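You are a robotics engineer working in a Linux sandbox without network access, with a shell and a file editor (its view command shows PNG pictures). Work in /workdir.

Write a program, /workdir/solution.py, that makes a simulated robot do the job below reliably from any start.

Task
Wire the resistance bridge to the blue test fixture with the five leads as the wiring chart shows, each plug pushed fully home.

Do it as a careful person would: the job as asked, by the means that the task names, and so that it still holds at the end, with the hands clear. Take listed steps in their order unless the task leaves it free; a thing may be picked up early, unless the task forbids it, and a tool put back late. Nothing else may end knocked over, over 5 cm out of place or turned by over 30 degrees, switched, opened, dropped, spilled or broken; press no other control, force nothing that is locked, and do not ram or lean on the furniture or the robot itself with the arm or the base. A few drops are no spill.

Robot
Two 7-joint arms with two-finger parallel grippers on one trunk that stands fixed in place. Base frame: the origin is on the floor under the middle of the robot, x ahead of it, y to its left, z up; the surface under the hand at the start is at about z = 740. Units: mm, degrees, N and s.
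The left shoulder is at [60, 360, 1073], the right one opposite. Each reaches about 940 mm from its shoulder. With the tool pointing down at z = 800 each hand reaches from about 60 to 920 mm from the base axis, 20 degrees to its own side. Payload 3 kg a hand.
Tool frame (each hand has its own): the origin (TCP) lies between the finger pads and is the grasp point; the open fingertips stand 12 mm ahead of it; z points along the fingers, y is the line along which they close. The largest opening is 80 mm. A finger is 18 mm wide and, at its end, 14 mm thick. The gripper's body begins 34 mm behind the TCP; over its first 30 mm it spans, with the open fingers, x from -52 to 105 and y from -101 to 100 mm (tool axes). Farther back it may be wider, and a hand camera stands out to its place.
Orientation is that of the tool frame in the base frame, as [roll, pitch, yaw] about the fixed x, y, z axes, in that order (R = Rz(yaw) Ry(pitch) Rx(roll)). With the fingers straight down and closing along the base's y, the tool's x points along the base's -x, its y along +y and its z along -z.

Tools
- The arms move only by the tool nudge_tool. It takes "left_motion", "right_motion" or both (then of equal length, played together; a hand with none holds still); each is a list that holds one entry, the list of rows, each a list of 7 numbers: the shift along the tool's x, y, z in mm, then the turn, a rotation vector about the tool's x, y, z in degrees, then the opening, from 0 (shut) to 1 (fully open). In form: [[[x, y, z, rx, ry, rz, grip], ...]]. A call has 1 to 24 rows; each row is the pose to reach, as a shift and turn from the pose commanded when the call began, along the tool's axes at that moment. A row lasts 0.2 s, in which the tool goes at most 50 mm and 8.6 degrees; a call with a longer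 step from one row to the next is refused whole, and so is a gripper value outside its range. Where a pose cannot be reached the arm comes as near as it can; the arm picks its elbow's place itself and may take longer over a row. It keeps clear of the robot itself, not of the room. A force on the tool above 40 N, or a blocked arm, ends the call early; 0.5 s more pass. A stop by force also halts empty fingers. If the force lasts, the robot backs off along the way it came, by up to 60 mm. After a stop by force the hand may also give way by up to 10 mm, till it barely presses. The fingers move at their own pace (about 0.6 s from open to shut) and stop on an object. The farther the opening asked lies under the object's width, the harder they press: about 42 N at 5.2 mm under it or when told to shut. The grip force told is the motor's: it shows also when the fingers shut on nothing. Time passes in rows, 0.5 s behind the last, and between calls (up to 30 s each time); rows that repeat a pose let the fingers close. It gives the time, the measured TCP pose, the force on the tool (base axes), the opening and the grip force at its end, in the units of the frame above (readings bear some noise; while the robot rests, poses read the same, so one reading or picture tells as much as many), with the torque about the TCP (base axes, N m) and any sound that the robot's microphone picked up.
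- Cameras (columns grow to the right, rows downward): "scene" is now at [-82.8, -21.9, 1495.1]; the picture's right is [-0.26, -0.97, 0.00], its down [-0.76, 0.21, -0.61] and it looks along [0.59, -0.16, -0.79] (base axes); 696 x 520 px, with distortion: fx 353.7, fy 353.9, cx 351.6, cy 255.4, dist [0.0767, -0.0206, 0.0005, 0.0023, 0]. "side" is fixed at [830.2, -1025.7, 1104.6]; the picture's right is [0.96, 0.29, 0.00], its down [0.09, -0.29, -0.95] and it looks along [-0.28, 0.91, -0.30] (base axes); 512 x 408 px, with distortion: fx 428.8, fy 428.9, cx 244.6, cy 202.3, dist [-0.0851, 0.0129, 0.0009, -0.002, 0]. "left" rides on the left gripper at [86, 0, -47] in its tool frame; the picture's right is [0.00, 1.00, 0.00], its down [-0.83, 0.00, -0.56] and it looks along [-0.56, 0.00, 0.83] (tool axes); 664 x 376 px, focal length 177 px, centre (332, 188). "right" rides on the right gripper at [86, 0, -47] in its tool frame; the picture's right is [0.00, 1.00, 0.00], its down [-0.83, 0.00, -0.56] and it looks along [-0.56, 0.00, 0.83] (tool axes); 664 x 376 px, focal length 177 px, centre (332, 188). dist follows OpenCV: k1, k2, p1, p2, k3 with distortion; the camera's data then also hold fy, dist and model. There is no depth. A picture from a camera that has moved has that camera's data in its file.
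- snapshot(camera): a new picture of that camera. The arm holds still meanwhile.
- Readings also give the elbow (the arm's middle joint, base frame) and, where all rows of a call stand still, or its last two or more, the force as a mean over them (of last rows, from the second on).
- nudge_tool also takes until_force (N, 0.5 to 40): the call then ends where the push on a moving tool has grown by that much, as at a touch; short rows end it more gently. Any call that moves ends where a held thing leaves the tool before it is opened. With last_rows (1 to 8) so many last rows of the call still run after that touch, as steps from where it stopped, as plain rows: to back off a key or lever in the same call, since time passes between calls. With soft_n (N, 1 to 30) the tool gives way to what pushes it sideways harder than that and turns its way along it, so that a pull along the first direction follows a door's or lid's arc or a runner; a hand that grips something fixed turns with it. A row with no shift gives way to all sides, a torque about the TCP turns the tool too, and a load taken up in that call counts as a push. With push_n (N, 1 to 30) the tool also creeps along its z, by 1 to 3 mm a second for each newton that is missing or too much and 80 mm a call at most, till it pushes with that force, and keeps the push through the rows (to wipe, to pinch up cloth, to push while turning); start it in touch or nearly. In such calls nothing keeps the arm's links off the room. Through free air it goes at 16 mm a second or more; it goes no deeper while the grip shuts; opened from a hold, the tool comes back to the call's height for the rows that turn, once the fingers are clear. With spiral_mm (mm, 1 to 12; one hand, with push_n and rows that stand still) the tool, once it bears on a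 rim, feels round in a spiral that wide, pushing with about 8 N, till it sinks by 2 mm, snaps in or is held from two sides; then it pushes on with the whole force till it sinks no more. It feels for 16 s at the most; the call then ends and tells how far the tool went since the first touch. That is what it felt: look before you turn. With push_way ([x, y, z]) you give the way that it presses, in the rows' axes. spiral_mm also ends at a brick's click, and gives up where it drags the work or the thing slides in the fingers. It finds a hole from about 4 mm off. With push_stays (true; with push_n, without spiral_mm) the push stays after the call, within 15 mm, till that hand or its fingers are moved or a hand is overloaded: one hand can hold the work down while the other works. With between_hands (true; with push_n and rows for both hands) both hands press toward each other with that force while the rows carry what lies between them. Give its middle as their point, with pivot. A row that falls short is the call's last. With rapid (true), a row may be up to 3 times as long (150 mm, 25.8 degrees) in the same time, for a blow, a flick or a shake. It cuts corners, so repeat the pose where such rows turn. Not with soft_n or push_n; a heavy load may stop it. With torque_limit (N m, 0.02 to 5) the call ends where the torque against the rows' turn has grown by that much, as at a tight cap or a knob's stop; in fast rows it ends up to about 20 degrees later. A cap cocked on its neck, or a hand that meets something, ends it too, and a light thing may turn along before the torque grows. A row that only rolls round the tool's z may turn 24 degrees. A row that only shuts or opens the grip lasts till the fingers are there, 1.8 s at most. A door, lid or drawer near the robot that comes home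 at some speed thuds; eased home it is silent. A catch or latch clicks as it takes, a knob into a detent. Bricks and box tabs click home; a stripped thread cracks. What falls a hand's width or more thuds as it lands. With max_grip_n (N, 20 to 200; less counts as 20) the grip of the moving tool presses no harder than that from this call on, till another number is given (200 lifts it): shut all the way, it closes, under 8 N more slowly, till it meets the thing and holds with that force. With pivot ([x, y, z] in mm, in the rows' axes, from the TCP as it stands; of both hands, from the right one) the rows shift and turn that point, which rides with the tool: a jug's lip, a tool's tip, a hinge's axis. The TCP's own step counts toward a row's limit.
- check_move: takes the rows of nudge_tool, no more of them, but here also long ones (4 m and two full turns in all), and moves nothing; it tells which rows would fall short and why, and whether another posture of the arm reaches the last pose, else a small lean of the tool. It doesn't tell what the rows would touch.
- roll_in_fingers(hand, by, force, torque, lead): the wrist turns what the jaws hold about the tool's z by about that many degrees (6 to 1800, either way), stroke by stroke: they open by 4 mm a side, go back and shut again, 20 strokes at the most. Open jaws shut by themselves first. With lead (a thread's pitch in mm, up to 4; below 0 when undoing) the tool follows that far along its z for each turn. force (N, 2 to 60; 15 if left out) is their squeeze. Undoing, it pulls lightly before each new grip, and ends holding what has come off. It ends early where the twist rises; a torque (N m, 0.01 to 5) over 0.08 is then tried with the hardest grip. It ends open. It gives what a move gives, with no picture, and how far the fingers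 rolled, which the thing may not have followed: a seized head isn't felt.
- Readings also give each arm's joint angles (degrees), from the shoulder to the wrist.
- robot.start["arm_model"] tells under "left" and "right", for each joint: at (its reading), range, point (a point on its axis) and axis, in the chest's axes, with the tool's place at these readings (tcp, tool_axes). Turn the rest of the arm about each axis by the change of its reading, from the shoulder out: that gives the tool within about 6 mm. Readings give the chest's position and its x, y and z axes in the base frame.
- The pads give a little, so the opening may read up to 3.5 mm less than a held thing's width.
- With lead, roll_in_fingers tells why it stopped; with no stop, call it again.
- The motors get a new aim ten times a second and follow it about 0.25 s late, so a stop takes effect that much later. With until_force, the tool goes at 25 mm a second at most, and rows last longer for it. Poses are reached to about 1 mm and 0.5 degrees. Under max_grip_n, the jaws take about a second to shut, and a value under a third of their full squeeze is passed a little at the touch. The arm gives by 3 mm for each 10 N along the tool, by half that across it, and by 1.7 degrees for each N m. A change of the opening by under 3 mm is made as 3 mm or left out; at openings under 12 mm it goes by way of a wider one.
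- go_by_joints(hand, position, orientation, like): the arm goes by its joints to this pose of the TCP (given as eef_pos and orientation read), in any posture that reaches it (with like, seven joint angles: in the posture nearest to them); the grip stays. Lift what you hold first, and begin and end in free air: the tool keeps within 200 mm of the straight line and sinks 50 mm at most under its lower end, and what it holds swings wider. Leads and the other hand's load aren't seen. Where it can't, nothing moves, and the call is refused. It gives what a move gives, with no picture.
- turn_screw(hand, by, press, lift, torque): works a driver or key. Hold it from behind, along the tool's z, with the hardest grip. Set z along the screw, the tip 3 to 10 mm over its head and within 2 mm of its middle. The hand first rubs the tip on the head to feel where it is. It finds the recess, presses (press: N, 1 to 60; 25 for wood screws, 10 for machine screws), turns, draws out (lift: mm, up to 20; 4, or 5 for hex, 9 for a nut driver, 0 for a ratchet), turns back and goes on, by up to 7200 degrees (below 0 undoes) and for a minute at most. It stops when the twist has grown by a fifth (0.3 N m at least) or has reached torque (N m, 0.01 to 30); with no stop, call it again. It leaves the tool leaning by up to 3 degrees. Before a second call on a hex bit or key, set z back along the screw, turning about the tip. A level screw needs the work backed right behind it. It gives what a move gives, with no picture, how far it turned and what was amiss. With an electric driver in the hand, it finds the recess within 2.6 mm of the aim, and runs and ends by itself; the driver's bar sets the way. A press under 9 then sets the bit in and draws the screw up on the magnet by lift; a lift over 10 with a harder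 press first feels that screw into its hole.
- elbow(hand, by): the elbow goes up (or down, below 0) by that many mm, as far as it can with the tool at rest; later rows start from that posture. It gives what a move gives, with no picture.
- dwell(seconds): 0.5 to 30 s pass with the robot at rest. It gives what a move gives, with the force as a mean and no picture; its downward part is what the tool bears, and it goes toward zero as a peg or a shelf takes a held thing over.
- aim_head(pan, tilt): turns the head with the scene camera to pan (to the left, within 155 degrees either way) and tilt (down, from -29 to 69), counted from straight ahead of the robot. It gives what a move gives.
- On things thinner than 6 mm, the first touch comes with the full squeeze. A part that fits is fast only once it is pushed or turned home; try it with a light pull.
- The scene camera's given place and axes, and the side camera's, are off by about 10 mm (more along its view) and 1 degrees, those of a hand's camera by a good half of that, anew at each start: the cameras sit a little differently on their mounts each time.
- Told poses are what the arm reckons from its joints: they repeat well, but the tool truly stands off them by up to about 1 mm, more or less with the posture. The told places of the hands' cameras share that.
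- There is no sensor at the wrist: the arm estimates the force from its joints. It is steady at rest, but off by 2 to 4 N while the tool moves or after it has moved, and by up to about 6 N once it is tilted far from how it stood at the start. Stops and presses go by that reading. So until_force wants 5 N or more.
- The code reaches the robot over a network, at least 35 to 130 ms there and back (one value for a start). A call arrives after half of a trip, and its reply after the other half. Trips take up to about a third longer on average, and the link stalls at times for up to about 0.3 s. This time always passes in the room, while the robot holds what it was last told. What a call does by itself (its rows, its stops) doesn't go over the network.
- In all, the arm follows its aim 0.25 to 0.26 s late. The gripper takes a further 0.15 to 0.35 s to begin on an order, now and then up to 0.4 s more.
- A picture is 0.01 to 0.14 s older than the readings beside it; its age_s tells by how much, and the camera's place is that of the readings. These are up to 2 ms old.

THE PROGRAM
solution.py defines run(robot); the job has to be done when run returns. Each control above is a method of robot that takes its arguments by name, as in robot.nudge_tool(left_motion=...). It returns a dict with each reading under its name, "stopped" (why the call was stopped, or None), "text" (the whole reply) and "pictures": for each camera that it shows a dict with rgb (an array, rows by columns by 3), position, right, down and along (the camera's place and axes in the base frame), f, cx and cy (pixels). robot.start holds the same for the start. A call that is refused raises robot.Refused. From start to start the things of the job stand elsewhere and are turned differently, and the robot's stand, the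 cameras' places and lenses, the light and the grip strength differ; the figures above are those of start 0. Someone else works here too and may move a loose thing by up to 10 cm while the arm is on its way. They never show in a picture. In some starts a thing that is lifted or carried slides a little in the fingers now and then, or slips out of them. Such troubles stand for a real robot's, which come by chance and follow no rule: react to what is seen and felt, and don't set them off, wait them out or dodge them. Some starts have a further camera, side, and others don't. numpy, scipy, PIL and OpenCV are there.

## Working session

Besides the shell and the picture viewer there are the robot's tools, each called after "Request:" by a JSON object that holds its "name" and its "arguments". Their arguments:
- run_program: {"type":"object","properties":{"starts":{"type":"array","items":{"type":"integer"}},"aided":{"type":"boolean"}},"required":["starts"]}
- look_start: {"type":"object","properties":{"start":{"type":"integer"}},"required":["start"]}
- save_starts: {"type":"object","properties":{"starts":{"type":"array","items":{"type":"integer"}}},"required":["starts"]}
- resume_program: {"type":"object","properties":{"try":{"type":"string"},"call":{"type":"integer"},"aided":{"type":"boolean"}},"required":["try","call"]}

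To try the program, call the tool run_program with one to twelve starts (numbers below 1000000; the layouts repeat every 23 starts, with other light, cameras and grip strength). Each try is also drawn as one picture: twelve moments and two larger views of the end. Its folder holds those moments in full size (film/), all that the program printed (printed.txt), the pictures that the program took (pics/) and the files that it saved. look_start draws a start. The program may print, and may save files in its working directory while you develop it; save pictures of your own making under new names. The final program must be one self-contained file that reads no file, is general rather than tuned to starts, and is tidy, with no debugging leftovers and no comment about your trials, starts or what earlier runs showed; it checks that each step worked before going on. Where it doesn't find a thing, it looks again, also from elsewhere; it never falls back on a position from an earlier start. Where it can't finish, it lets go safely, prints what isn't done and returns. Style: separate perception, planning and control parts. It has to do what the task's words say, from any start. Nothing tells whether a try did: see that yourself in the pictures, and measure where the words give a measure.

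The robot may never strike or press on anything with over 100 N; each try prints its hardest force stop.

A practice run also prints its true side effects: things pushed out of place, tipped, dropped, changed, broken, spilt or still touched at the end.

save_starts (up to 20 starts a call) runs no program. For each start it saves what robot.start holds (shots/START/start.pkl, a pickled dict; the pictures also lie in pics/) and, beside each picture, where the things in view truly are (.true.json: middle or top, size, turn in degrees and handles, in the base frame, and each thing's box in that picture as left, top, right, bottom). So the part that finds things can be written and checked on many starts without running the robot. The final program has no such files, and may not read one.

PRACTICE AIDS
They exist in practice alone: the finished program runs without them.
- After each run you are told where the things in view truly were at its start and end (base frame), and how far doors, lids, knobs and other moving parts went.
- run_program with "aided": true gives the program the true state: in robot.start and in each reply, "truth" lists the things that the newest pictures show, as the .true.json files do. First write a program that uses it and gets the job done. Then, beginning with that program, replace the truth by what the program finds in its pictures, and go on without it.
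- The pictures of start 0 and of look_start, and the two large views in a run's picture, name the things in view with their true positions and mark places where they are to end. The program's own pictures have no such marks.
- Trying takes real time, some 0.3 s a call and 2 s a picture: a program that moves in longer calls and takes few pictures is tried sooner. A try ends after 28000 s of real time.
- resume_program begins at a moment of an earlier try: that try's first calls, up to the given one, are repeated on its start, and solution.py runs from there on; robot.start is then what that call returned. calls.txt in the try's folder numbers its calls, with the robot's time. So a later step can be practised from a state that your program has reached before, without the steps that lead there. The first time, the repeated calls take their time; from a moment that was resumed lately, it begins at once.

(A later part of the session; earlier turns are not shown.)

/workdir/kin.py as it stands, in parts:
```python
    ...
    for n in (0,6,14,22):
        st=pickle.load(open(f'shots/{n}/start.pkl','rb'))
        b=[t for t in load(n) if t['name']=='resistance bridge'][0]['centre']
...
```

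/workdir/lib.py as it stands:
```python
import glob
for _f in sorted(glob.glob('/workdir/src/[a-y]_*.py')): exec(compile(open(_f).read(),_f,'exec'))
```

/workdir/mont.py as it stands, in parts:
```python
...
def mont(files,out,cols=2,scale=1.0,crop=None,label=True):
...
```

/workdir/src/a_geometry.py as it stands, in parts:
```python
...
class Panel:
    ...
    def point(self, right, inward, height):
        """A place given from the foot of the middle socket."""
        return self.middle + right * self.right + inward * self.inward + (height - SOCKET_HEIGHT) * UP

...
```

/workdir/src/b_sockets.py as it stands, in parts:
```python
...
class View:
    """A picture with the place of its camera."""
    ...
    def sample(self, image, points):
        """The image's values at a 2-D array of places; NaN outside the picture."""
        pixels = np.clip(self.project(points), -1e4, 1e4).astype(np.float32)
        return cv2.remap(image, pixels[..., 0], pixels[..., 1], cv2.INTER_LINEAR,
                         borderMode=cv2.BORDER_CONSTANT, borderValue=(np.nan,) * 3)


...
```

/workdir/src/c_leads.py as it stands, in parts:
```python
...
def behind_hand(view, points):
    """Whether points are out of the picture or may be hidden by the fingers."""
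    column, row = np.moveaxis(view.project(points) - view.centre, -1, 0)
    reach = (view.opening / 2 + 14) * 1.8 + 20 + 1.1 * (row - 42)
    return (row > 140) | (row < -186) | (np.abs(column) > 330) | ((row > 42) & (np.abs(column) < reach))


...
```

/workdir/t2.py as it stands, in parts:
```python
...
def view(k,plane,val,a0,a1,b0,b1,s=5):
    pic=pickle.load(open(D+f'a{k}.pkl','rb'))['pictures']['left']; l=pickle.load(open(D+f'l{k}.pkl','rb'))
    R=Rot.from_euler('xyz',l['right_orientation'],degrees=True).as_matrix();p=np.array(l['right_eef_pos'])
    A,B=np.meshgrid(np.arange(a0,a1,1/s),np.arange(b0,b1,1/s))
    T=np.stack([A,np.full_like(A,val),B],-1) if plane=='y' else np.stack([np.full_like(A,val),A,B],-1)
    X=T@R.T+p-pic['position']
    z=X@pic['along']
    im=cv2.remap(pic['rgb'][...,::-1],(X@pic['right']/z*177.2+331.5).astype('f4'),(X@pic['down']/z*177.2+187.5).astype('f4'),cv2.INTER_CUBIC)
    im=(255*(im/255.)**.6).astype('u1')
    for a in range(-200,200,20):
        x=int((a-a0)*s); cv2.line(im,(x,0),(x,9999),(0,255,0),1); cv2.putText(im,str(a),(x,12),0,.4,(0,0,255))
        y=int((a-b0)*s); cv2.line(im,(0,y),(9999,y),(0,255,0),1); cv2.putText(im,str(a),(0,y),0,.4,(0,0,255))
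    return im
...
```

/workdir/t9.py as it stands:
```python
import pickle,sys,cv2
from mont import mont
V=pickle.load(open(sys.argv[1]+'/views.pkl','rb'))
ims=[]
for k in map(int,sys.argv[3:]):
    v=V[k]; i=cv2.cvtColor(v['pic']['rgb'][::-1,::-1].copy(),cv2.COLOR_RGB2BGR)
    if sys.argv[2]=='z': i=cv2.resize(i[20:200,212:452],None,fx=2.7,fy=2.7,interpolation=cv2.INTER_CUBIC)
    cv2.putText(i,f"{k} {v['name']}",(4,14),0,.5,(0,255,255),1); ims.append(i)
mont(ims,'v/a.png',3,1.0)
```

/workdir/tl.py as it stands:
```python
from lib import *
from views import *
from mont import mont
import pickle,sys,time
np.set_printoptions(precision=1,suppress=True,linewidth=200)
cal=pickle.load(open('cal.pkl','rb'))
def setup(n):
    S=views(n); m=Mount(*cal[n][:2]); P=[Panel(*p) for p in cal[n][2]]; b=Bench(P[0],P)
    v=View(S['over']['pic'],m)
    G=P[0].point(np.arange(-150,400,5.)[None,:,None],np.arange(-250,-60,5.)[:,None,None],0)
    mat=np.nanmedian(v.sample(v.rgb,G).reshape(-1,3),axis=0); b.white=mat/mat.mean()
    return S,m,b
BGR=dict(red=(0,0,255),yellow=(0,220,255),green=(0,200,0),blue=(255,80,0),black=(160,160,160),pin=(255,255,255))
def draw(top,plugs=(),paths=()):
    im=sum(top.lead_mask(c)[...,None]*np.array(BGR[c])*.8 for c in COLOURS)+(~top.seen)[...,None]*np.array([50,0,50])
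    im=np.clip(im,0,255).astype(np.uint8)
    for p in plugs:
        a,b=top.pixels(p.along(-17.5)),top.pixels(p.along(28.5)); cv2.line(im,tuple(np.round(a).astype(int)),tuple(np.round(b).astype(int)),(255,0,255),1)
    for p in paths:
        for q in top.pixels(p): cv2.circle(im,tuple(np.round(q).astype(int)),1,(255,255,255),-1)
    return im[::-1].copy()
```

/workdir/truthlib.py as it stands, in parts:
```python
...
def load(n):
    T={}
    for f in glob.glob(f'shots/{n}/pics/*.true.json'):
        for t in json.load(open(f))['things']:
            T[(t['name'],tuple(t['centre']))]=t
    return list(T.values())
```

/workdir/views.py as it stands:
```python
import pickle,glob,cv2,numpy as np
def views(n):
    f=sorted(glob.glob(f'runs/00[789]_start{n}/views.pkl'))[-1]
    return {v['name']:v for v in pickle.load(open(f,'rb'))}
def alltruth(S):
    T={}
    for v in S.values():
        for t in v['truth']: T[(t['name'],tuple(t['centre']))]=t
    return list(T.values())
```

View /workdir/start0/pics/000_scene.png

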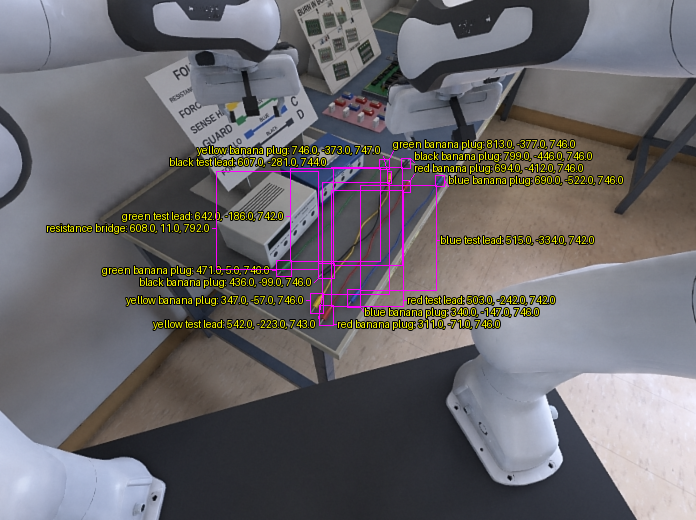

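```bash
cd /workdir && cat e5.py && cat mont.py && cat base.py && ls runs/010_start1 && ls shots/0 shots/0/pics && cat shots/0/pics/*scene.true.json | head -c 5000
```

```text
CR=np.column_stack([[0,1,0],[-0.8271,0,-0.5621],[-0.5621,0,0.8271]]); CP=np.array([86,0,-47.])
def run(robot):
    import io,contextlib
    with contextlib.redirect_stdout(io.StringIO()) as f:
        go(robot)
    open('log.txt','w').write(f.getvalue())
def go(robot):
    b=Bot(robot); a=Aid(b); H='right'
    out=[]
    def snap(name,c=H):
        r=robot.snapshot(camera=c); out.append(dict(name=name,pic=r['pictures'][c],truth=truth(r),last={k:v for k,v in b.last.items() if k not in('pictures','truth')}))
    def cam(name,u,v,z,hd,th,roll=0,**k):
        R=oriB(45+hd,th); R=Rot.from_rotvec(head(45+hd)*np.radians(roll)).as_matrix()@R
        b.move(H,a.W(u,v,z)-R@CP,R,**k); snap(name)
    b.move('left',[330,380,1120])
    b.move(H,[420,-250,1000],oriB(30,0)); snap('find'); snap('scene','scene')
    cam('chart',130,-120,330,0,25)
    cam('over',130,-190,300,0,-20)
    cam('c0',130,-170,170,0,10)
    cam('c1',-110,-170,150,-40,10)
    cam('c2',0,-160,110,0,27)
    cam('c3',130,-160,150,45,10)
    cam('c4',130,-130,190,0,-20)
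    cam('c5',140,-170,140,-40,10)
    cam('c6',255,-160,110,0,15)
    snap('f80'); 
    cam('f24',255,-160,110,0,15,grip=.3,hold=4)
    cam('c7',370,-160,150,45,10,grip=1,hold=3)
    cam('t2',380,-150,190,0,-20)
    cam('t1',130,-150,190,0,-20)
    cam('t0',-100,-150,190,0,-20)
    pickle.dump(out,open('views.pkl','wb'))
import sys,cv2,numpy as np
def mont(files,out,cols=2,scale=1.0,crop=None,label=True):
    ims=[]
    for f in files:
        i=cv2.imread(f) if isinstance(f,str) else f
        if crop: i=i[crop[1]:crop[3],crop[0]:crop[2]]
        i=cv2.resize(i,None,fx=scale,fy=scale,interpolation=cv2.INTER_CUBIC if scale>1 else cv2.INTER_AREA)
        if label and isinstance(f,str): cv2.putText(i,f.split('/')[-1][:-4],(4,14),0,.45,(0,255,255),1)
        ims.append(i)
    H=max(i.shape[0] for i in ims);W=max(i.shape[1] for i in ims)
    rows=(len(ims)+cols-1)//cols
    o=np.zeros((rows*H,cols*W,3),np.uint8)
    for k,i in enumerate(ims): o[k//cols*H:k//cols*H+i.shape[0],k%cols*W:k%cols*W+i.shape[1]]=i
    cv2.imwrite(out,o)
if __name__=='__main__':
    mont(sys.argv[4:],sys.argv[1],int(sys.argv[2]),float(sys.argv[3]))
import numpy as np, cv2, time, pickle, os
from scipy.spatial.transform import Rotation as Rot
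EZ=np.array([0,0,1.])
def unit(v): v=np.asarray(v,float); return v/np.linalg.norm(v)
def head(deg): return np.array([np.cos(np.radians(deg)),np.sin(np.radians(deg)),0])
def oriA(hd,tilt):
    d=head(hd); t=np.radians(tilt)
    z=d*np.sin(t)-EZ*np.cos(t); x=d*np.cos(t)+EZ*np.sin(t)
    return np.column_stack([x,np.cross(z,x),z])
def oriB(hd,tilt): return oriA(hd+180,-tilt)
class Bot:
    def __init__(s,robot): s.r=robot; s.last=robot.start; s.grip={'left':1.,'right':1.}; s.log=[]
    def pose(s,h): return np.array(s.last[h+'_eef_pos'],float),Rot.from_euler('xyz',s.last[h+'_orientation'],degrees=True).as_matrix()
    def call(s,name,**kw):
        t=time.time(); r=getattr(s.r,name)(**kw)
        if 'left_eef_pos' in r: s.last=r
        print('#',name,{k:v for k,v in kw.items() if 'motion' not in k},'wall %.1f'%(time.time()-t),'t',r.get('time_s'),'stopped',r.get('stopped'),'pics',list(r.get('pictures',{})))
        return r
    def move(s,h,p,R=None,grip=None,step=45,turn=8,hold=0,**kw):
        if grip is not None: s.grip[h]=grip
        for _ in range(6):
            p0,R0=s.pose(h)
            if R is None: R=R0
            d=R0.T@(np.asarray(p,float)-p0); w=np.degrees(Rot.from_matrix(R0.T@R).as_rotvec())
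            n=max(1,int(np.ceil(max(np.linalg.norm(d)/step,np.linalg.norm(w)/turn))))
            rows=[[*map(float,d*k/n),*map(float,w*k/n),s.grip[h]] for k in range(1,min(n,24)+1)]
            rows=(rows+[rows[-1]]*hold)[:24]
            r=s.call('nudge_tool',**{h+'_motion':[rows]},**kw)
            if n<=24 or r['stopped']: break
        p1,R1=s.pose(h)
        print('   ',h,'err',np.round(p1-p,1),'ang %.1f'%np.degrees(Rot.from_matrix(R1.T@R).magnitude()),'q',r[h+'_joint angles'],'F',r[h+'_ft_force'],'w',r[h+'_width'])
        return r
    def joints(s,h,p,R,like=None):
        kw=dict(hand=h,position=[float(x) for x in p],orientation=[float(x) for x in Rot.from_matrix(R).as_euler('xyz',degrees=True)])
        if like is not None: kw['like']=[float(x) for x in like]
        r=s.call('go_by_joints',**kw)
        print('   q',r[h+'_joint angles'])
        return r
    def snap(s,c,name):
        r=s.call('snapshot',camera=c)
        pic=r['pictures'][c]
        pickle.dump({k:v for k,v in r.items()},open(name+'.pkl','wb'))
        return pic
calls.txt
film
film.png
log.txt
pics
printed.txt
solution.py
views.pkl
shots/0:
pics
start.pkl

shots/0/pics:
000_left.json
000_left.png
000_left.true.json
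000_right.json
000_right.png
000_right.true.json
000_scene.json
000_scene.png
000_scene.true.json
000_side.json
000_side.png
000_side.true.json
{"time_s": 0.0, "things": [{"name": "blue test lead", "centre": [515.0, -334.0, 742.0], "corners": [[672.0, -503.0, 746.0], [672.0, -503.0, 746.0], [358.0, -166.0, 746.0], [358.0, -166.0, 746.0]], "top_z": 746.0, "box": [360, 185, 436, 290]}, {"name": "blue banana plug", "centre": [340.0, -147.0, 746.0], "size": [13.0, 13.0, 57.0], "yaw": 43.0, "tilt": 90, "foot_top_z": [740.0, 753.0], "box": [347, 289, 360, 307]}, {"name": "blue banana plug", "centre": [690.0, -522.0, 746.0], "size": [13.0, 13.0, 57.0], "yaw": 43.0, "tilt": 90, "foot_top_z": [740.0, 753.0], "box": [435, 175, 444, 186]}, {"name": "red test lead", "centre": [503.0, -242.0, 742.0], "corners": [[331.0, -88.0, 746.0], [674.0, -395.0, 746.0], [674.0, -395.0, 746.0], [331.0, -88.0, 746.0]], "top_z": 746.0, "box": [331, 190, 403, 306]}, {"name": "red banana plug", "centre": [311.0, -71.0, 746.0], "size": [13.0, 13.0, 57.0], "yaw": 48.0, "tilt": 90, "foot_top_z": [740.0, 753.0], "box": [319, 305, 333, 325]}, {"name": "red banana plug", "centre": [694.0, -412.0, 746.0], "size": [13.0, 13.0, 57.0], "yaw": 48.0, "tilt": 90, "foot_top_z": [740.0, 753.0], "box": [402, 180, 410, 192]}, {"name": "black test lead", "centre": [607.0, -281.0, 744.0], "corners": [[450.0, -121.0, 746.0], [781.0, -426.0, 746.0], [781.0, -426.0, 746.0], [450.0, -121.0, 746.0]], "top_z": 746.0, "box": [333, 167, 402, 265]}, {"name": "black banana plug", "centre": [436.0, -99.0, 746.0], "size": [13.0, 13.0, 57.0], "yaw": 32.0, "tilt": 90, "foot_top_z": [738.0, 754.0], "box": [318, 263, 334, 278]}, {"name": "black banana plug", "centre": [799.0, -446.0, 746.0], "size": [13.0, 13.0, 57.0], "yaw": 41.0, "tilt":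 90, "foot_top_z": [739.0, 754.0], "box": [401, 158, 410, 168]}, {"name": "yellow test lead", "centre": [542.0, -223.0, 743.0], "corners": [[367.0, -75.0, 746.0], [721.0, -363.0, 747.0], [721.0, -363.0, 747.0], [367.0, -75.0, 746.0]], "top_z": 747.0, "box": [322, 182, 389, 294]}, {"name": "yellow banana plug", "centre": [347.0, -57.0, 746.0], "size": [13.0, 13.0, 57.0], "yaw": 50.0, "tilt": 90, "foot_top_z": [740.0, 753.0], "box": [310, 293, 323, 313]}, {"name": "yellow banana plug", "centre": [746.0, -373.0, 747.0], "size": [13.0, 13.0, 57.0], "yaw": 67.0, "tilt": 89, "foot_top_z": [739.0, 754.0], "box": [387, 171, 391, 183]}, {"name": "green test lead", "centre": [642.0, -186.0, 742.0], "corners": [[795.0, -357.0, 746.0], [795.0, -357.0, 746.0], [489.0, -14.0, 746.0], [489.0, -14.0, 746.0]], "top_z": 746.0, "box": [290, 168, 380, 261]}, {"name": "green banana plug", "centre": [471.0, 5.0, 746.0], "size": [13.0, 13.0, 57.0], "yaw": 42.0, "tilt": 90, "foot_top_z": [740.0, 753.0], "box": [276, 260, 291, 276]}, {"name": "green banana plug", "centre": [813.0, -377.0, 746.0], "size": [13.0, 13.0, 57.0], "yaw": 42.0, "tilt": 90, "foot_top_z": [740.0, 753.0], "box": [379, 159, 389, 169]}, {"name": "resistance bridge", "centre": [608.0, 11.0, 792.0], "size": [225.0, 150.0, 105.0], "yaw": -45.0, "tilt": 0, "foot_top_z": [740.0, 845.0], "box": [216, 171, 318, 269]}]}
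```

```bash
cd /workdir && cat > t14.py <<'EOF'
from tl import *
ims=[]
for n in range(23):
  S,m,b=setup(n)
  vs=[View(S[k]['pic'],m) for k in ('t0','t1','t2','over')]
  G=b.frame.point(np.arange(-230,570,1.6)[None,:,None],np.arange(110,-290,-1.6)[:,None,None],5)
  best=np.full(G.shape[:2],np.inf); im=np.zeros(G.shape,np.float32)
  for v in vs:
    d=np.where(behind_hand(v,G),np.inf,np.linalg.norm(G-v.position,axis=-1))
    s=np.nan_to_num(v.sample(v.rgb,G)); im[d<best]=s[d<best]; best=np.minimum(best,d)
  im=cv2.cvtColor(np.clip(im*90/np.median(im),0,255).astype(np.uint8),cv2.COLOR_RGB2BGR); cv2.putText(im,str(n),(4,14),0,.5,(0,255,255),1)
  ims.append(im)
mont(ims[:12],'v/a.png',3,1.0); mont(ims[12:],'v/b.png',3,1.0)
ims=[]
for n in range(23):
  S=views(n); i=cv2.cvtColor(S['chart']['pic']['rgb'][::-1,::-1].copy(),cv2.COLOR_RGB2BGR)[100:376,130:530].copy(); cv2.putText(i,str(n),(4,14),0,.5,(0,255,255),1); ims.append(i)
mont(ims[:12],'v/c.png',4,1.0)
EOF
python3 t14.py
```

```text
(no output)
```

View /workdir/v/a.png

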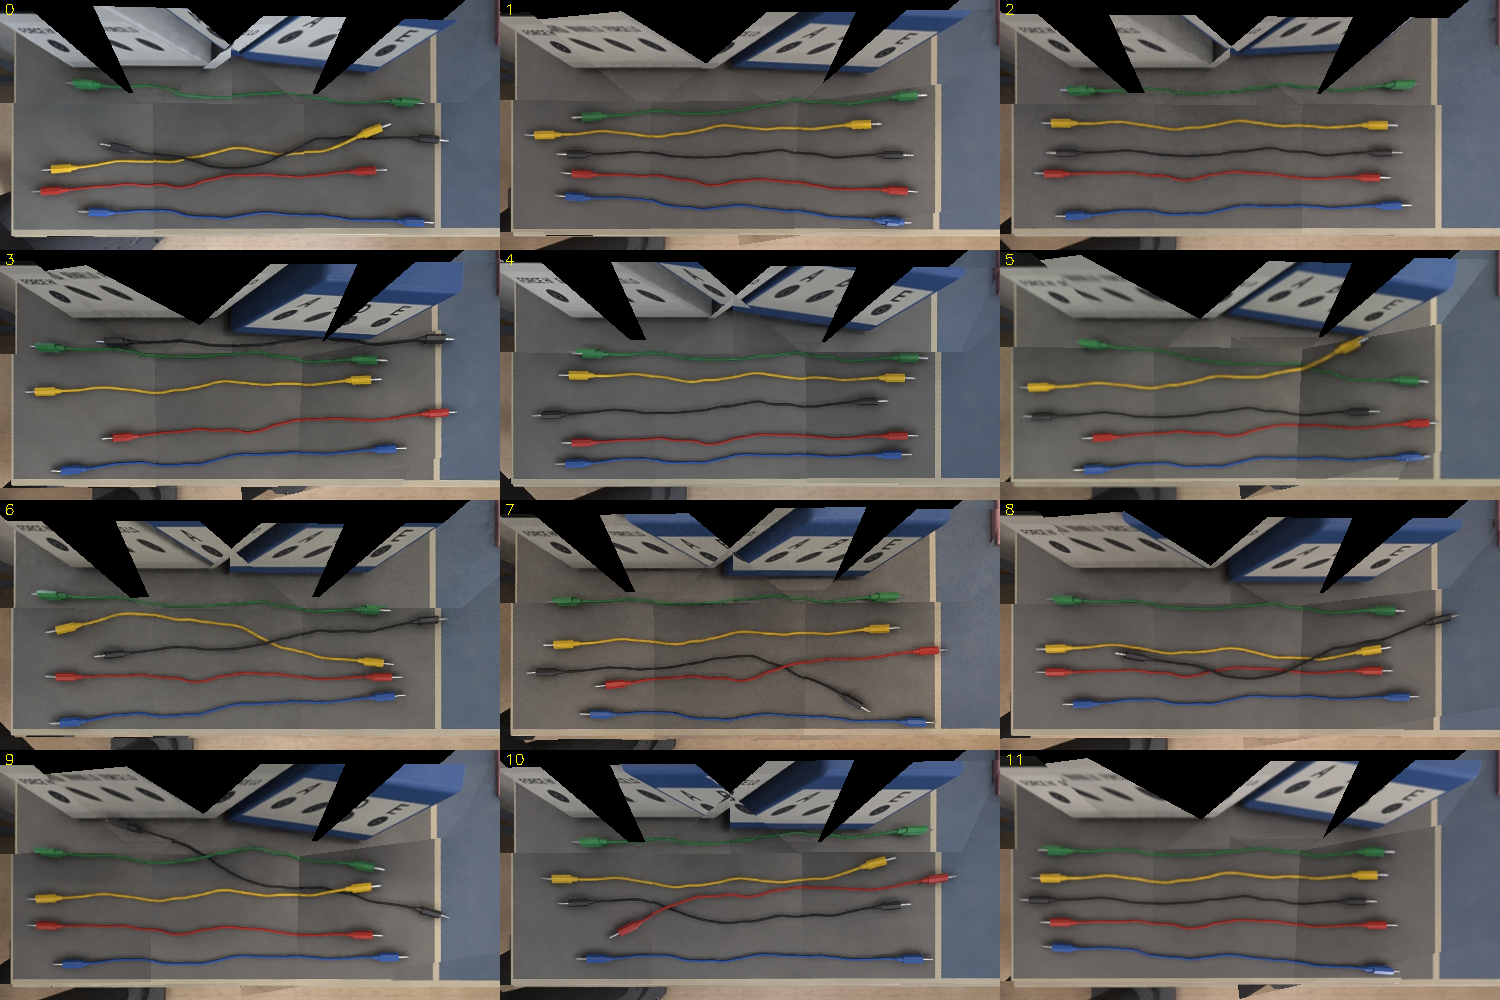

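View /workdir/v/b.png

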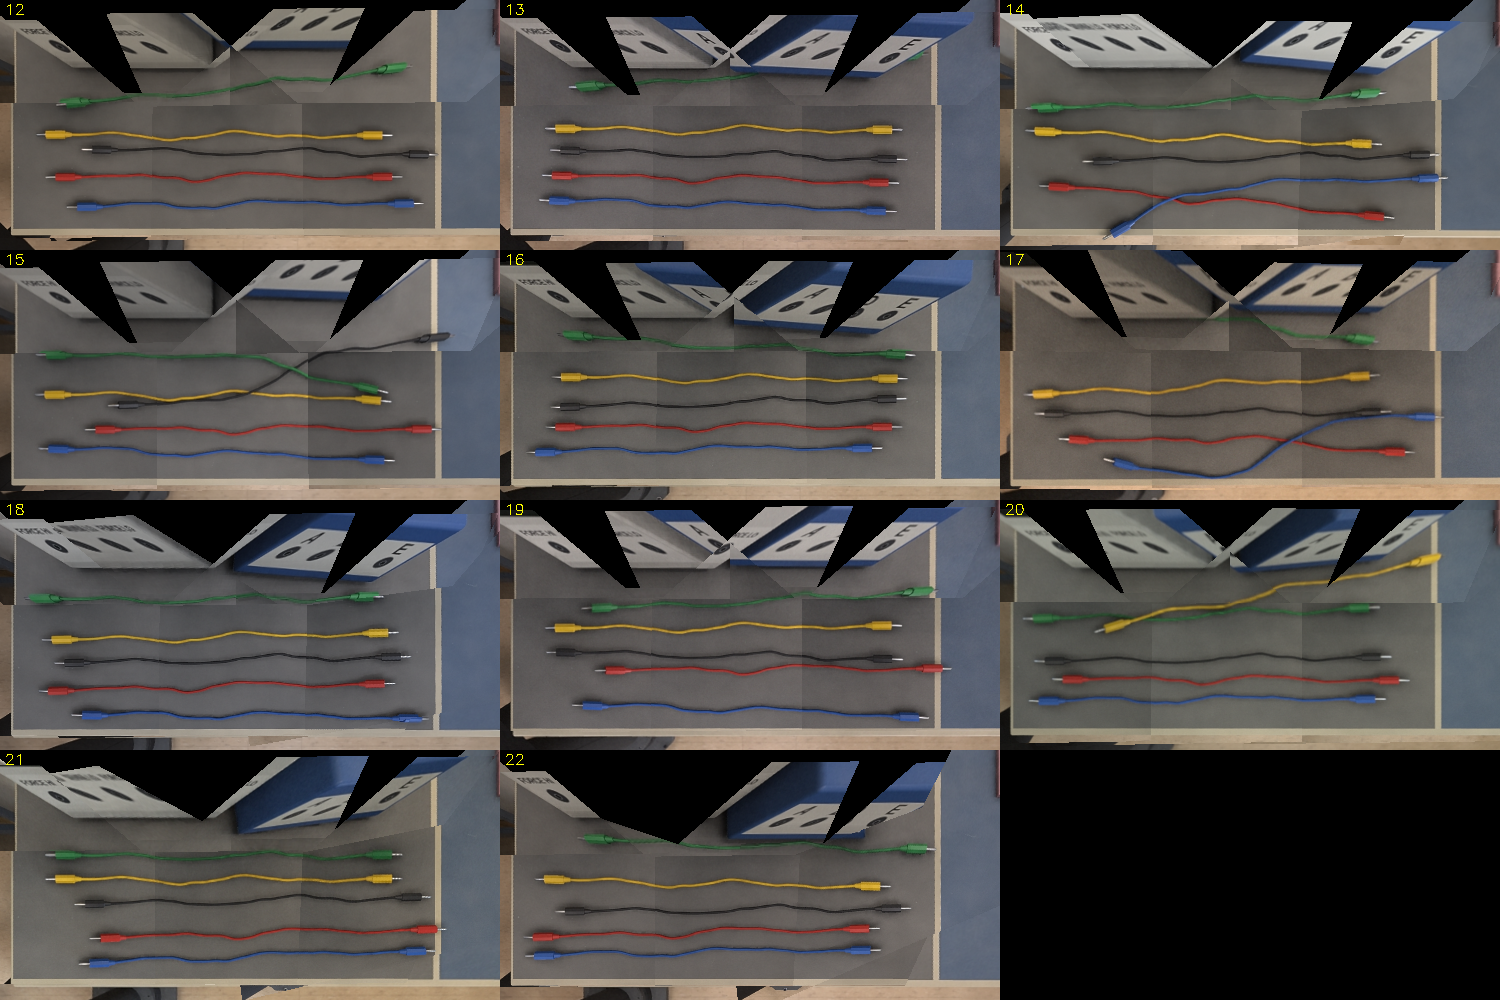

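View /workdir/v/c.png

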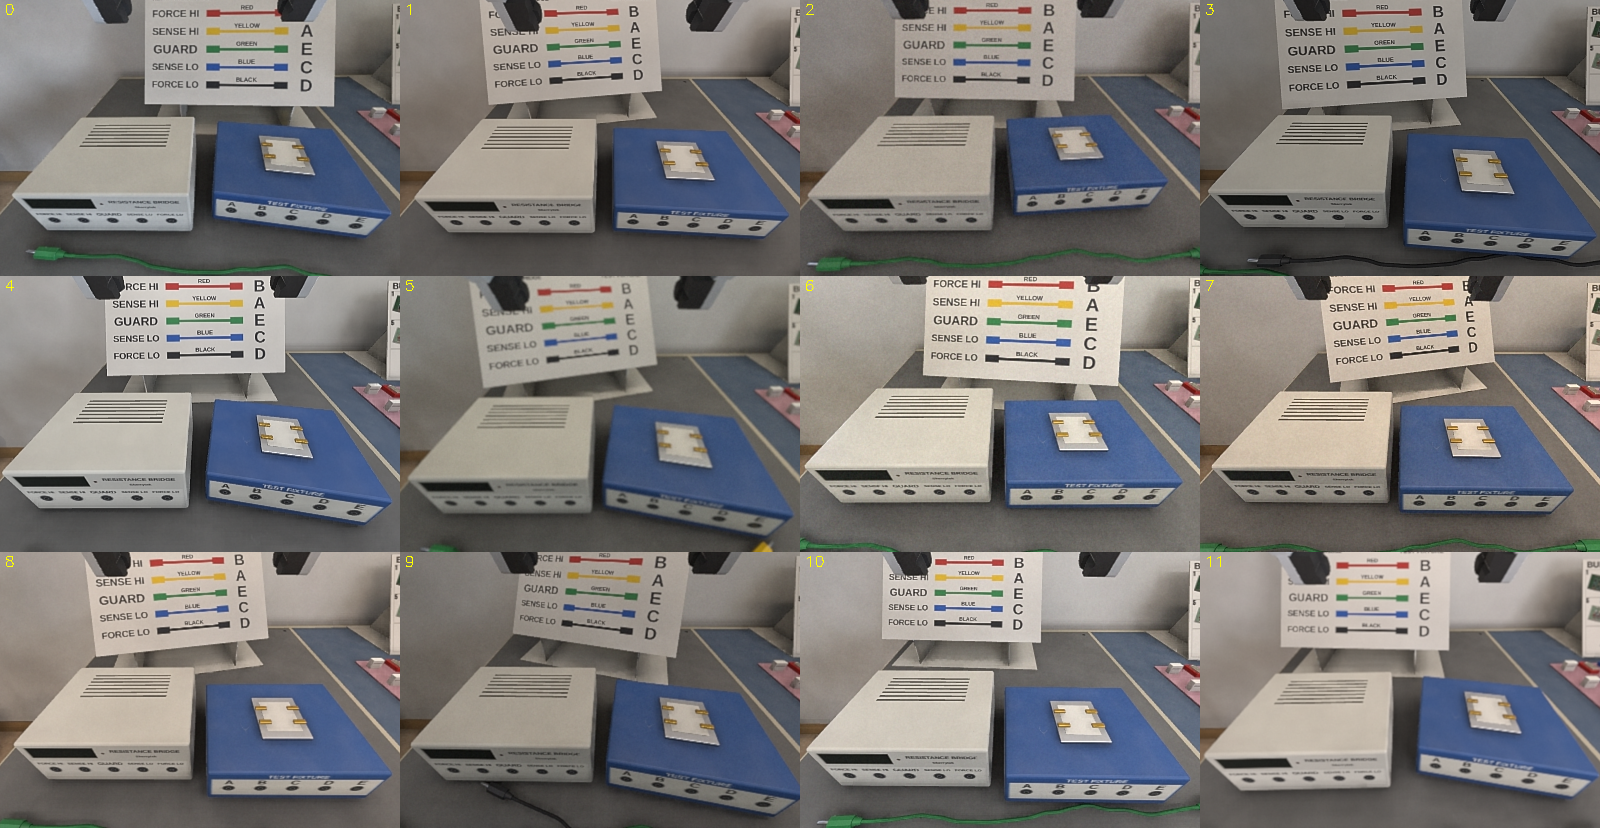

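```bash
cd /workdir && python3 t9.py runs/010_start1 f 0 1 2 3 4 5 10 11 13 16 24 25 && head -60 runs/010_start1/log.txt | cut -c1-220
```

```text
mount [-0.   0.4 -0.1] [5.4 3.  1.2] [array([ 1.3, -0.2, 40.8]), array([252.8,  -2.5,  40.8])] 0.18006705358846214
   true black [(array([-111.7, -135.7,    6. ]), 135.0, 90), (array([ 400.9, -137.8,    6. ]), -45.0, 90)] tcp [ -50.8 -199.4  198.4] F [ 1.3  0.5 -0.9] w 79.9
   true black [(array([-111.7, -135.7,    7. ]), 135.0, 90), (array([ 400.9, -137.8,    6. ]), -45.0, 90)] tcp [-101.  -134.8   15. ] F [ 0.2  0.9 17.3] w 11.6
   true black [(array([ 84.9, -36.7,  41. ]), 45.0, 90), (array([ 436.3, -133.6,    7. ]), -37.0, 90)] tcp [ 85.6 -46.6  49.6] F [ 3.1 -2.7  3.2] w 11.6
   step 0 [ 84.1 -44.2  48. ] F -0.4 None None
   step 1 [ 84.5 -41.5  47.8] F -1.1 None None
   step 2 [ 83.9 -38.6  48.1] F -0.6 None None
   step 3 [ 83.7 -36.6  48.3] F 0.6 None None
   step 4 [ 83.1 -34.   48.3] F -0.3 None None
   step 5 [ 83.1 -32.4  48.4] F -2.8 None None
   step 6 [ 83.1 -29.7  48.1] F -2.4 None None
   step 7 [ 83.1 -28.   48.2] F -3.0 None None
   step 8 [ 83.1 -26.3  48.3] F -8.5 None None
   step 9 [ 83.  -25.3  48. ] F -11.6 None None
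   step 10 [ 83.  -21.3  47.9] F -9.4 None snap
   step 11 [ 83.  -21.   47.9] F -14.0 None None
   step 12 [ 83.  -20.9  47.9] F -23.0 None None
   true black [(array([ 84.1, -12. ,  40. ]), 45.0, 90), (array([ 437. , -132.9,    7. ]), -31.0, 90)] tcp [ 84.3 -21.2  48.7] F [-17.8 -14.3   5.2] w 11.6
   true black [(array([ 84.1, -12. ,  40. ]), 45.0, 90), (array([ 437. , -132.9,    7. ]), -30.0, 90)] tcp [ 85.  -29.8 119. ] F [3.  0.4 0.5] w 23.5
   true blue [(array([-113.8, -202.9,    6. ]), 131.0, 90), (array([ 397.4, -243.2,    6. ]), -49.0, 90)] tcp [ -50.3 -199.7  200.7] F [1.2 0.  2.5] w 23.5
   true blue [(array([-113.8, -202.9,    6. ]), 131.0, 90), (array([ 397.4, -243.2,    7. ]), -50.0, 90)] tcp [-103.4 -202.8   15.1] F [ 0.5  2.6 16. ] w 11.6
   true blue [(array([ 46., -36.,  40.]), 45.0, 90), (array([ 409.4, -243.9,    7. ]), -52.0, 90)] tcp [ 46.5 -46.6  49.7] F [ 2.6 -0.6  1. ] w 11.6
SPIRAL 6.8999999999999915 [ 40.6 -21.3  48.9] stopped in row 4 (right hand): it sank and bears again, or is held from two sides; the commanded pose is now the measured one snap ['the right tool went since the first touch
   true blue [(array([ 41.7, -12. ,  40. ]), 45.0, 89), (array([ 409.4, -243.9,    7. ]), -48.0, 90)] tcp [ 41.9 -21.5  49.7] F [ 0.4 -4.6  1.5] w 11.6
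   true blue [(array([ 41.7, -12. ,  40. ]), 45.0, 90), (array([ 409.4, -243.9,    7. ]), -48.0, 90)] tcp [ 42.1 -36.8 119.4] F [ 3.1 -1.5  0.1] w 23.5
   true red [(array([-104.7, -169.7,    6. ]), 133.0, 90), (array([ 408. , -194.4,    7. ]), -48.0, 90)] tcp [ -50.1 -199.1  200.4] F [ 4.  -0.5  0.6] w 23.5
   true red [(array([-103.9, -169. ,    6. ]), 133.0, 90), (array([ 408. , -194.4,    7. ]), -48.0, 90)] tcp [ -94.3 -168.9   15.4] F [-0.2  1.5 14.6] w 11.6
   true red [(array([-82.7, -37.4,  44. ]), 45.0, 90), (array([ 352.8, -190.2,    7. ]), -48.0, 90)] tcp [-82.9 -46.6  52.8] F [ 2.3 -1.9  0.6] w 11.6
SPIRAL 8.0 [-85.6 -25.3  48.1] stopped in row 4 (right hand): it sank and bears again, or is held from two sides; the commanded pose is now the measured one None ['the right tool went since the first touch: [7.4, 10.3, -
   true red [(array([-84.1, -16.2,  40. ]), 45.0, 90), (array([ 347.2, -190.2,    7. ]), -48.0, 90)] tcp [-84.3 -25.6  48.9] F [ 0.4 -3.8  1.6] w 11.6
   true red [(array([-84.1, -16.2,  40. ]), 45.0, 90), (array([ 347.2, -190.2,    7. ]), -48.0, 90)] tcp [-84.9 -40.8 118.5] F [ 2.3 -2.5  0.4] w 23.5
   true red [(array([-84.1, -16.2,  40. ]), 45.0, 90), (array([ 347.2, -190.2,    7. ]), -48.0, 90)] tcp [ -49.1 -199.6  199.3] F [1.8 0.1 0.2] w 23.5
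   true red [(array([-84.1, -16.2,  40. ]), 45.0, 90), (array([ 346.5, -186.6,    6. ]), -48.0, 90)] tcp [ 336.9 -186.1   16.5] F [ 1.8  3.  22.6] w 11.9
   true red [(array([-84.1, -16.2,  40. ]), 45.0, 90), (array([205.8, -37.4,  38. ]), 42.0, 90)] tcp [205.6 -47.2  48.6] F [ 2.6 -4.5  1.7] w 11.9
SPIRAL 6.5 [-42.8 -24.8  50.3] stopped in row 4 (right hand): it sank and bears again, or is held from two sides; the commanded pose is now the measured one None ['the right tool went since the first touch: [11.1, 7.8, 3
   true red [(array([-84.1, -16.2,  40. ]), 45.0, 90), (array([208.6, -16.2,  41. ]), 43.0, 89)] tcp [209.  -25.3  51.1] F [ 3.7 -2.  -0.2] w 11.9
   true red [(array([-84.1, -16.2,  40. ]), 45.0, 90), (array([208.6, -16.2,  40. ]), 43.0, 90)] tcp [208.2 -40.2 120.5] F [ 2.4 -0.4  1.1] w 23.8
   true blue [(array([ 41.7, -12. ,  40. ]), 45.0, 90), (array([ 409.4, -243.9,    7. ]), -48.0, 90)] tcp [ -50.4 -201.   199.4] F [ 2.2 -1.8  0.3] w 23.8
   true blue [(array([ 41.7, -12. ,  40. ]), 45.0, 90), (array([ 410.1, -241.8,    6. ]), -48.0, 90)] tcp [ 399.2 -241.1   15.1] F [0.3 3.  8.4] w 11.9
   true blue [(array([ 41.7, -12. ,  40. ]), 45.0, 90), (array([251.7, -38.1,  40. ]), 42.0, 90)] tcp [251.2 -49.   49.3] F [ 1.6 -2.6  2.2] w 11.9
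   step 0 [  0.1 -43.9  48.7] F -0.1 None None
   step 1 [ -0.  -41.6  48.3] F -1.2 None None
   step 2 [  0.  -38.7  48.5] F -0.0 None None
   step 3 [ -0.6 -36.7  48.4] F -2.4 None None
   step 4 [ -0.9 -33.8  48.3] F -1.8 None None
   step 5 [ -1.  -31.7  48.3] F -3.7 None None
   step 6 [ -1.  -29.5  48.2] F -3.8 None None
   step 7 [ -1.3 -27.6  48.3] F -5.6 None None
   step 8 [ -0.7 -26.3  48.5] F -10.1 None None
   step 9 [ -0.9 -24.3  48.4] F -10.9 None None
   step 10 [ -0.9 -22.2  48.4] F -13.8 None snap
   step 11 [ -0.7 -22.2  48.3] F -21.5 None None
   step 12 [ -0.7 -22.1  48.1] F -28.1 None None
   true blue [(array([ 41.7, -12. ,  40. ]), 45.0, 90), (array([251. , -13.4,  40. ]), 43.0, 90)] tcp [251.2 -24.6  48.9] F [-26.2 -13.8   8.4] w 11.9
   true blue [(array([ 41.7, -12. ,  40. ]), 45.0, 90), (array([251. , -13.4,  40. ]), 43.0, 90)] tcp [251.3 -31.6 119.1] F [ 1.9 -1.6 -0.9] w 23.8
```

View /workdir/v/a.png

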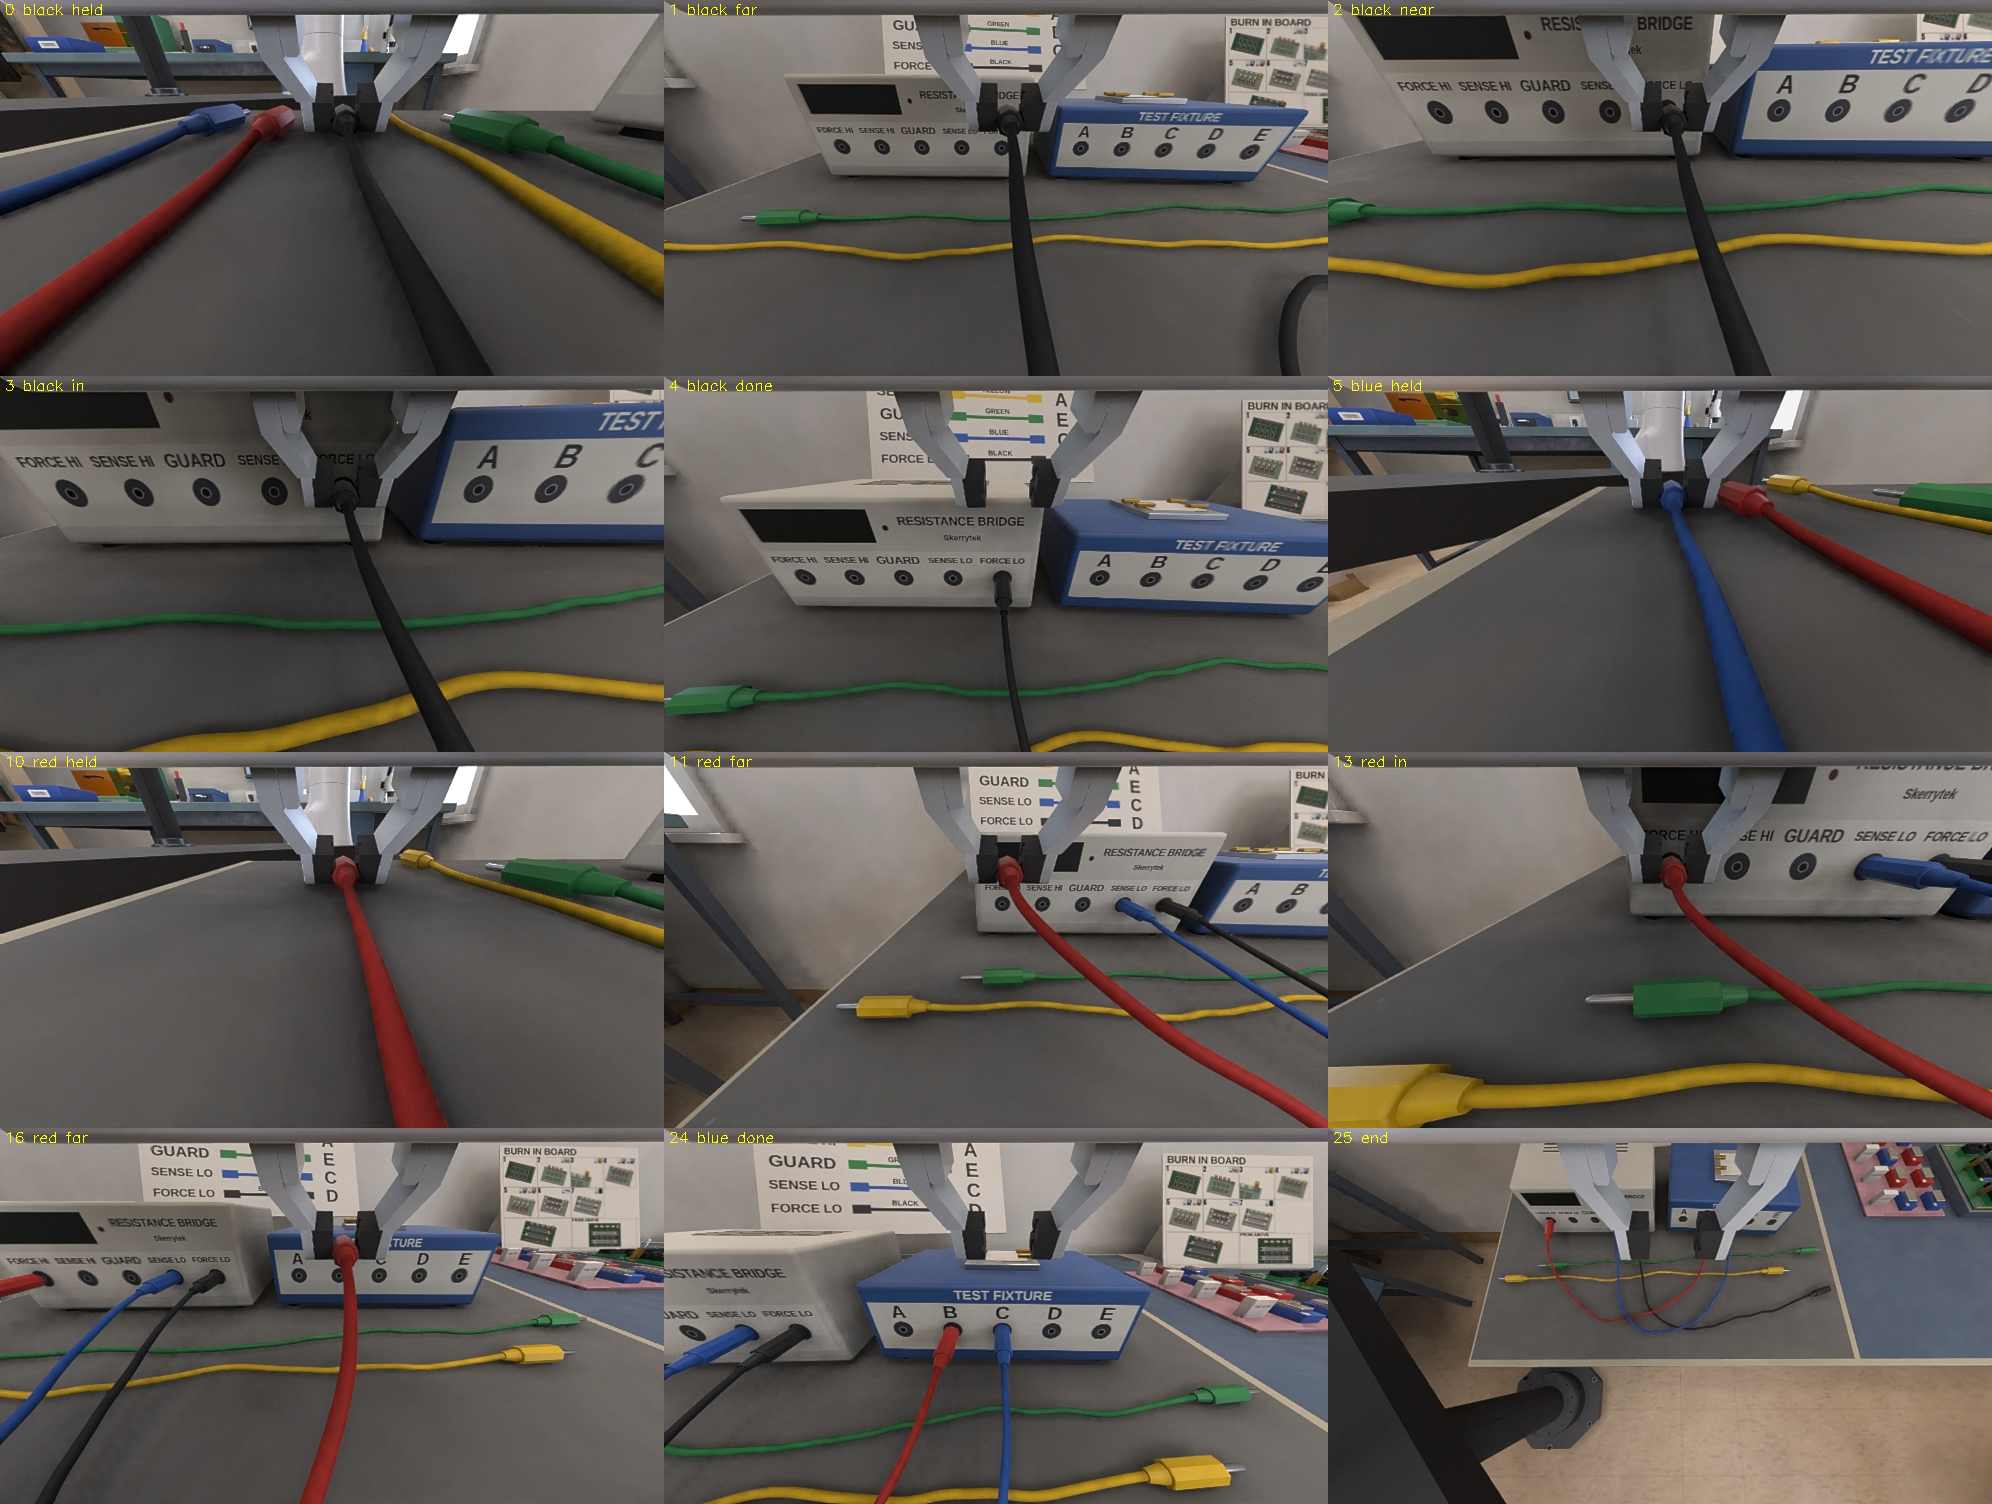

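```bash
cd /workdir && cat > t15.py <<'EOF'
from tl import *
import json,glob
for n in range(23):
  S,m,b=setup(n)
  T0=[t for f in glob.glob(f'shots/{n}/pics/*.true.json') for t in json.load(open(f))['things']]
  st=pickle.load(open(f'shots/{n}/start.pkl','rb'))
  mv=[]
  for k,v in S.items():
    for t in v['truth']:
      if 'lead' in t['name']: continue
      c=[np.linalg.norm(np.subtract(t['centre'],q['centre'])) for q in T0 if q['name']==t['name']]
      if c and 4<min(c)<300: mv.append((k,t['name'],round(min(c))))
  print(n,b.frame.middle,'%.1f'%b.frame.heading,np.array(st['left_eef_pos']),np.array(st['right_eef_pos']),mv[:3])
print(sorted({t['name'] for t in T0}|{t['name'] for t in alltruth(S)}))
EOF
python3 t15.py; grep -h -i -A3 "check_move" runs/00[3-6]*/printed.txt | head -20 | cut -c1-300
```

```text
0 [555.6 -41.5 780.5] 44.8 [ 630.8   -6.9 1083.7] [ 450.7 -334.1 1086.6] []
1 [626.9  28.  780.5] 44.9 [ 645.4  191.1 1071.1] [ 449.  -278.5 1074.9] []
2 [591.9  63.2 781. ] 44.9 [ 546.3  166.5 1041.7] [ 627.2 -294.9 1059.6] []
3 [625.7  98.5 780. ] 45.0 [ 622.5  170.3 1133.8] [ 481.8 -216.6 1049.8] []
4 [555.5  99.5 780.6] 45.0 [ 656.4  176.5 1086.5] [ 606.8 -298.2 1078.5] []
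5 [625.9 100.8 780.5] 45.0 [ 588.   161.5 1072.2] [ 476.3 -302.4 1133.3] []
6 [555.8 171.4 781. ] 45.1 [ 640.3  254.1 1133.8] [ 520.3 -158.8 1125.9] []
7 [554.4  28.8 779.8] 44.9 [ 408.7   41.6 1107.7] [ 520.7 -361.6 1065.8] []
8 [626.7  28.7 780.8] 45.0 [ 655.   191.6 1077.1] [ 529.8 -313.6 1114.5] []
9 [624.5  29.3 778.9] 45.1 [ 631.3  123.  1119.2] [ 552.7 -383.6 1115.1] []
10 [590.7  -5.4 779.9] 45.0 [ 406.7   53.9 1113.6] [ 471.4 -430.2 1072.1] []
11 [624.6  99.6 780.2] 44.9 [ 585.9  149.4 1050.8] [ 550.3 -354.3 1029.3] []
12 [555.9 100.4 781. ] 44.9 [ 582.5  244.  1077.3] [ 489.6 -205.4 1073.9] []
13 [553.7 101.  780. ] 45.2 [ 560.   200.4 1108.1] [ 489.8 -247.  1093.1] []
14 [625.4 -42.3 780.3] 45.1 [ 652.6  124.4 1039.6] [ 465.1 -416.4 1125.8] []
15 [590.8  -7.  780.6] 45.0 [ 619.3   98.9 1092.2] [ 463.1 -405.6 1117.1] []
16 [589.9  -5.8 779.5] 45.0 [ 409.9   30.7 1108.6] [ 382.5 -346.5 1108.5] []
17 [591.1  -7.7 779.7] 44.9 [ 614.1  132.4 1100. ] [ 427.5 -328.4 1121.2] []
18 [624.2  29.9 779.3] 44.9 [ 673.4  176.5 1088.3] [ 560.4 -348.2 1090.4] []
19 [555.6  29.1 780.4] 45.0 [ 552.2  115.8 1113.1] [ 583.7 -341.5 1065.1] []
20 [555.4  27.8 781.3] 45.1 [ 333.1   45.5 1120.4] [ 538.4 -438.5 1090.8] []
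21 [625.8 100.4 779.9] 45.0 [ 635.4  253.3 1089.9] [ 597.1 -338.1 1065.8] []
22 [660.8  65.  779.5] 45.1 [ 668.8  193.2 1061.4] [ 512.  -264.7 1090.8] []
['black banana plug', 'black test lead', 'blue banana plug', 'blue test lead', 'green banana plug', 'green test lead', 'red banana plug', 'red test lead', 'resistance bridge', 'test fixture', 'yellow banana plug', 'yellow test lead']
# check_move {} wall 0.1 t None stopped None pics []
{'stopped': None, 'text': 'every row is in reach', 'every row is in reach': '', 'truth': [{'name': 'blue test lead', 'centre': [515.0, -334.0, 742.0], 'corners': [[672.0, -503.0, 746.0], [672.0, -503.0, 746.0], [358.0, -166.0, 746.0], [358.0, -166.0, 746.0]], 'top_z': 746.0}, {'name': 'blue banana p
```

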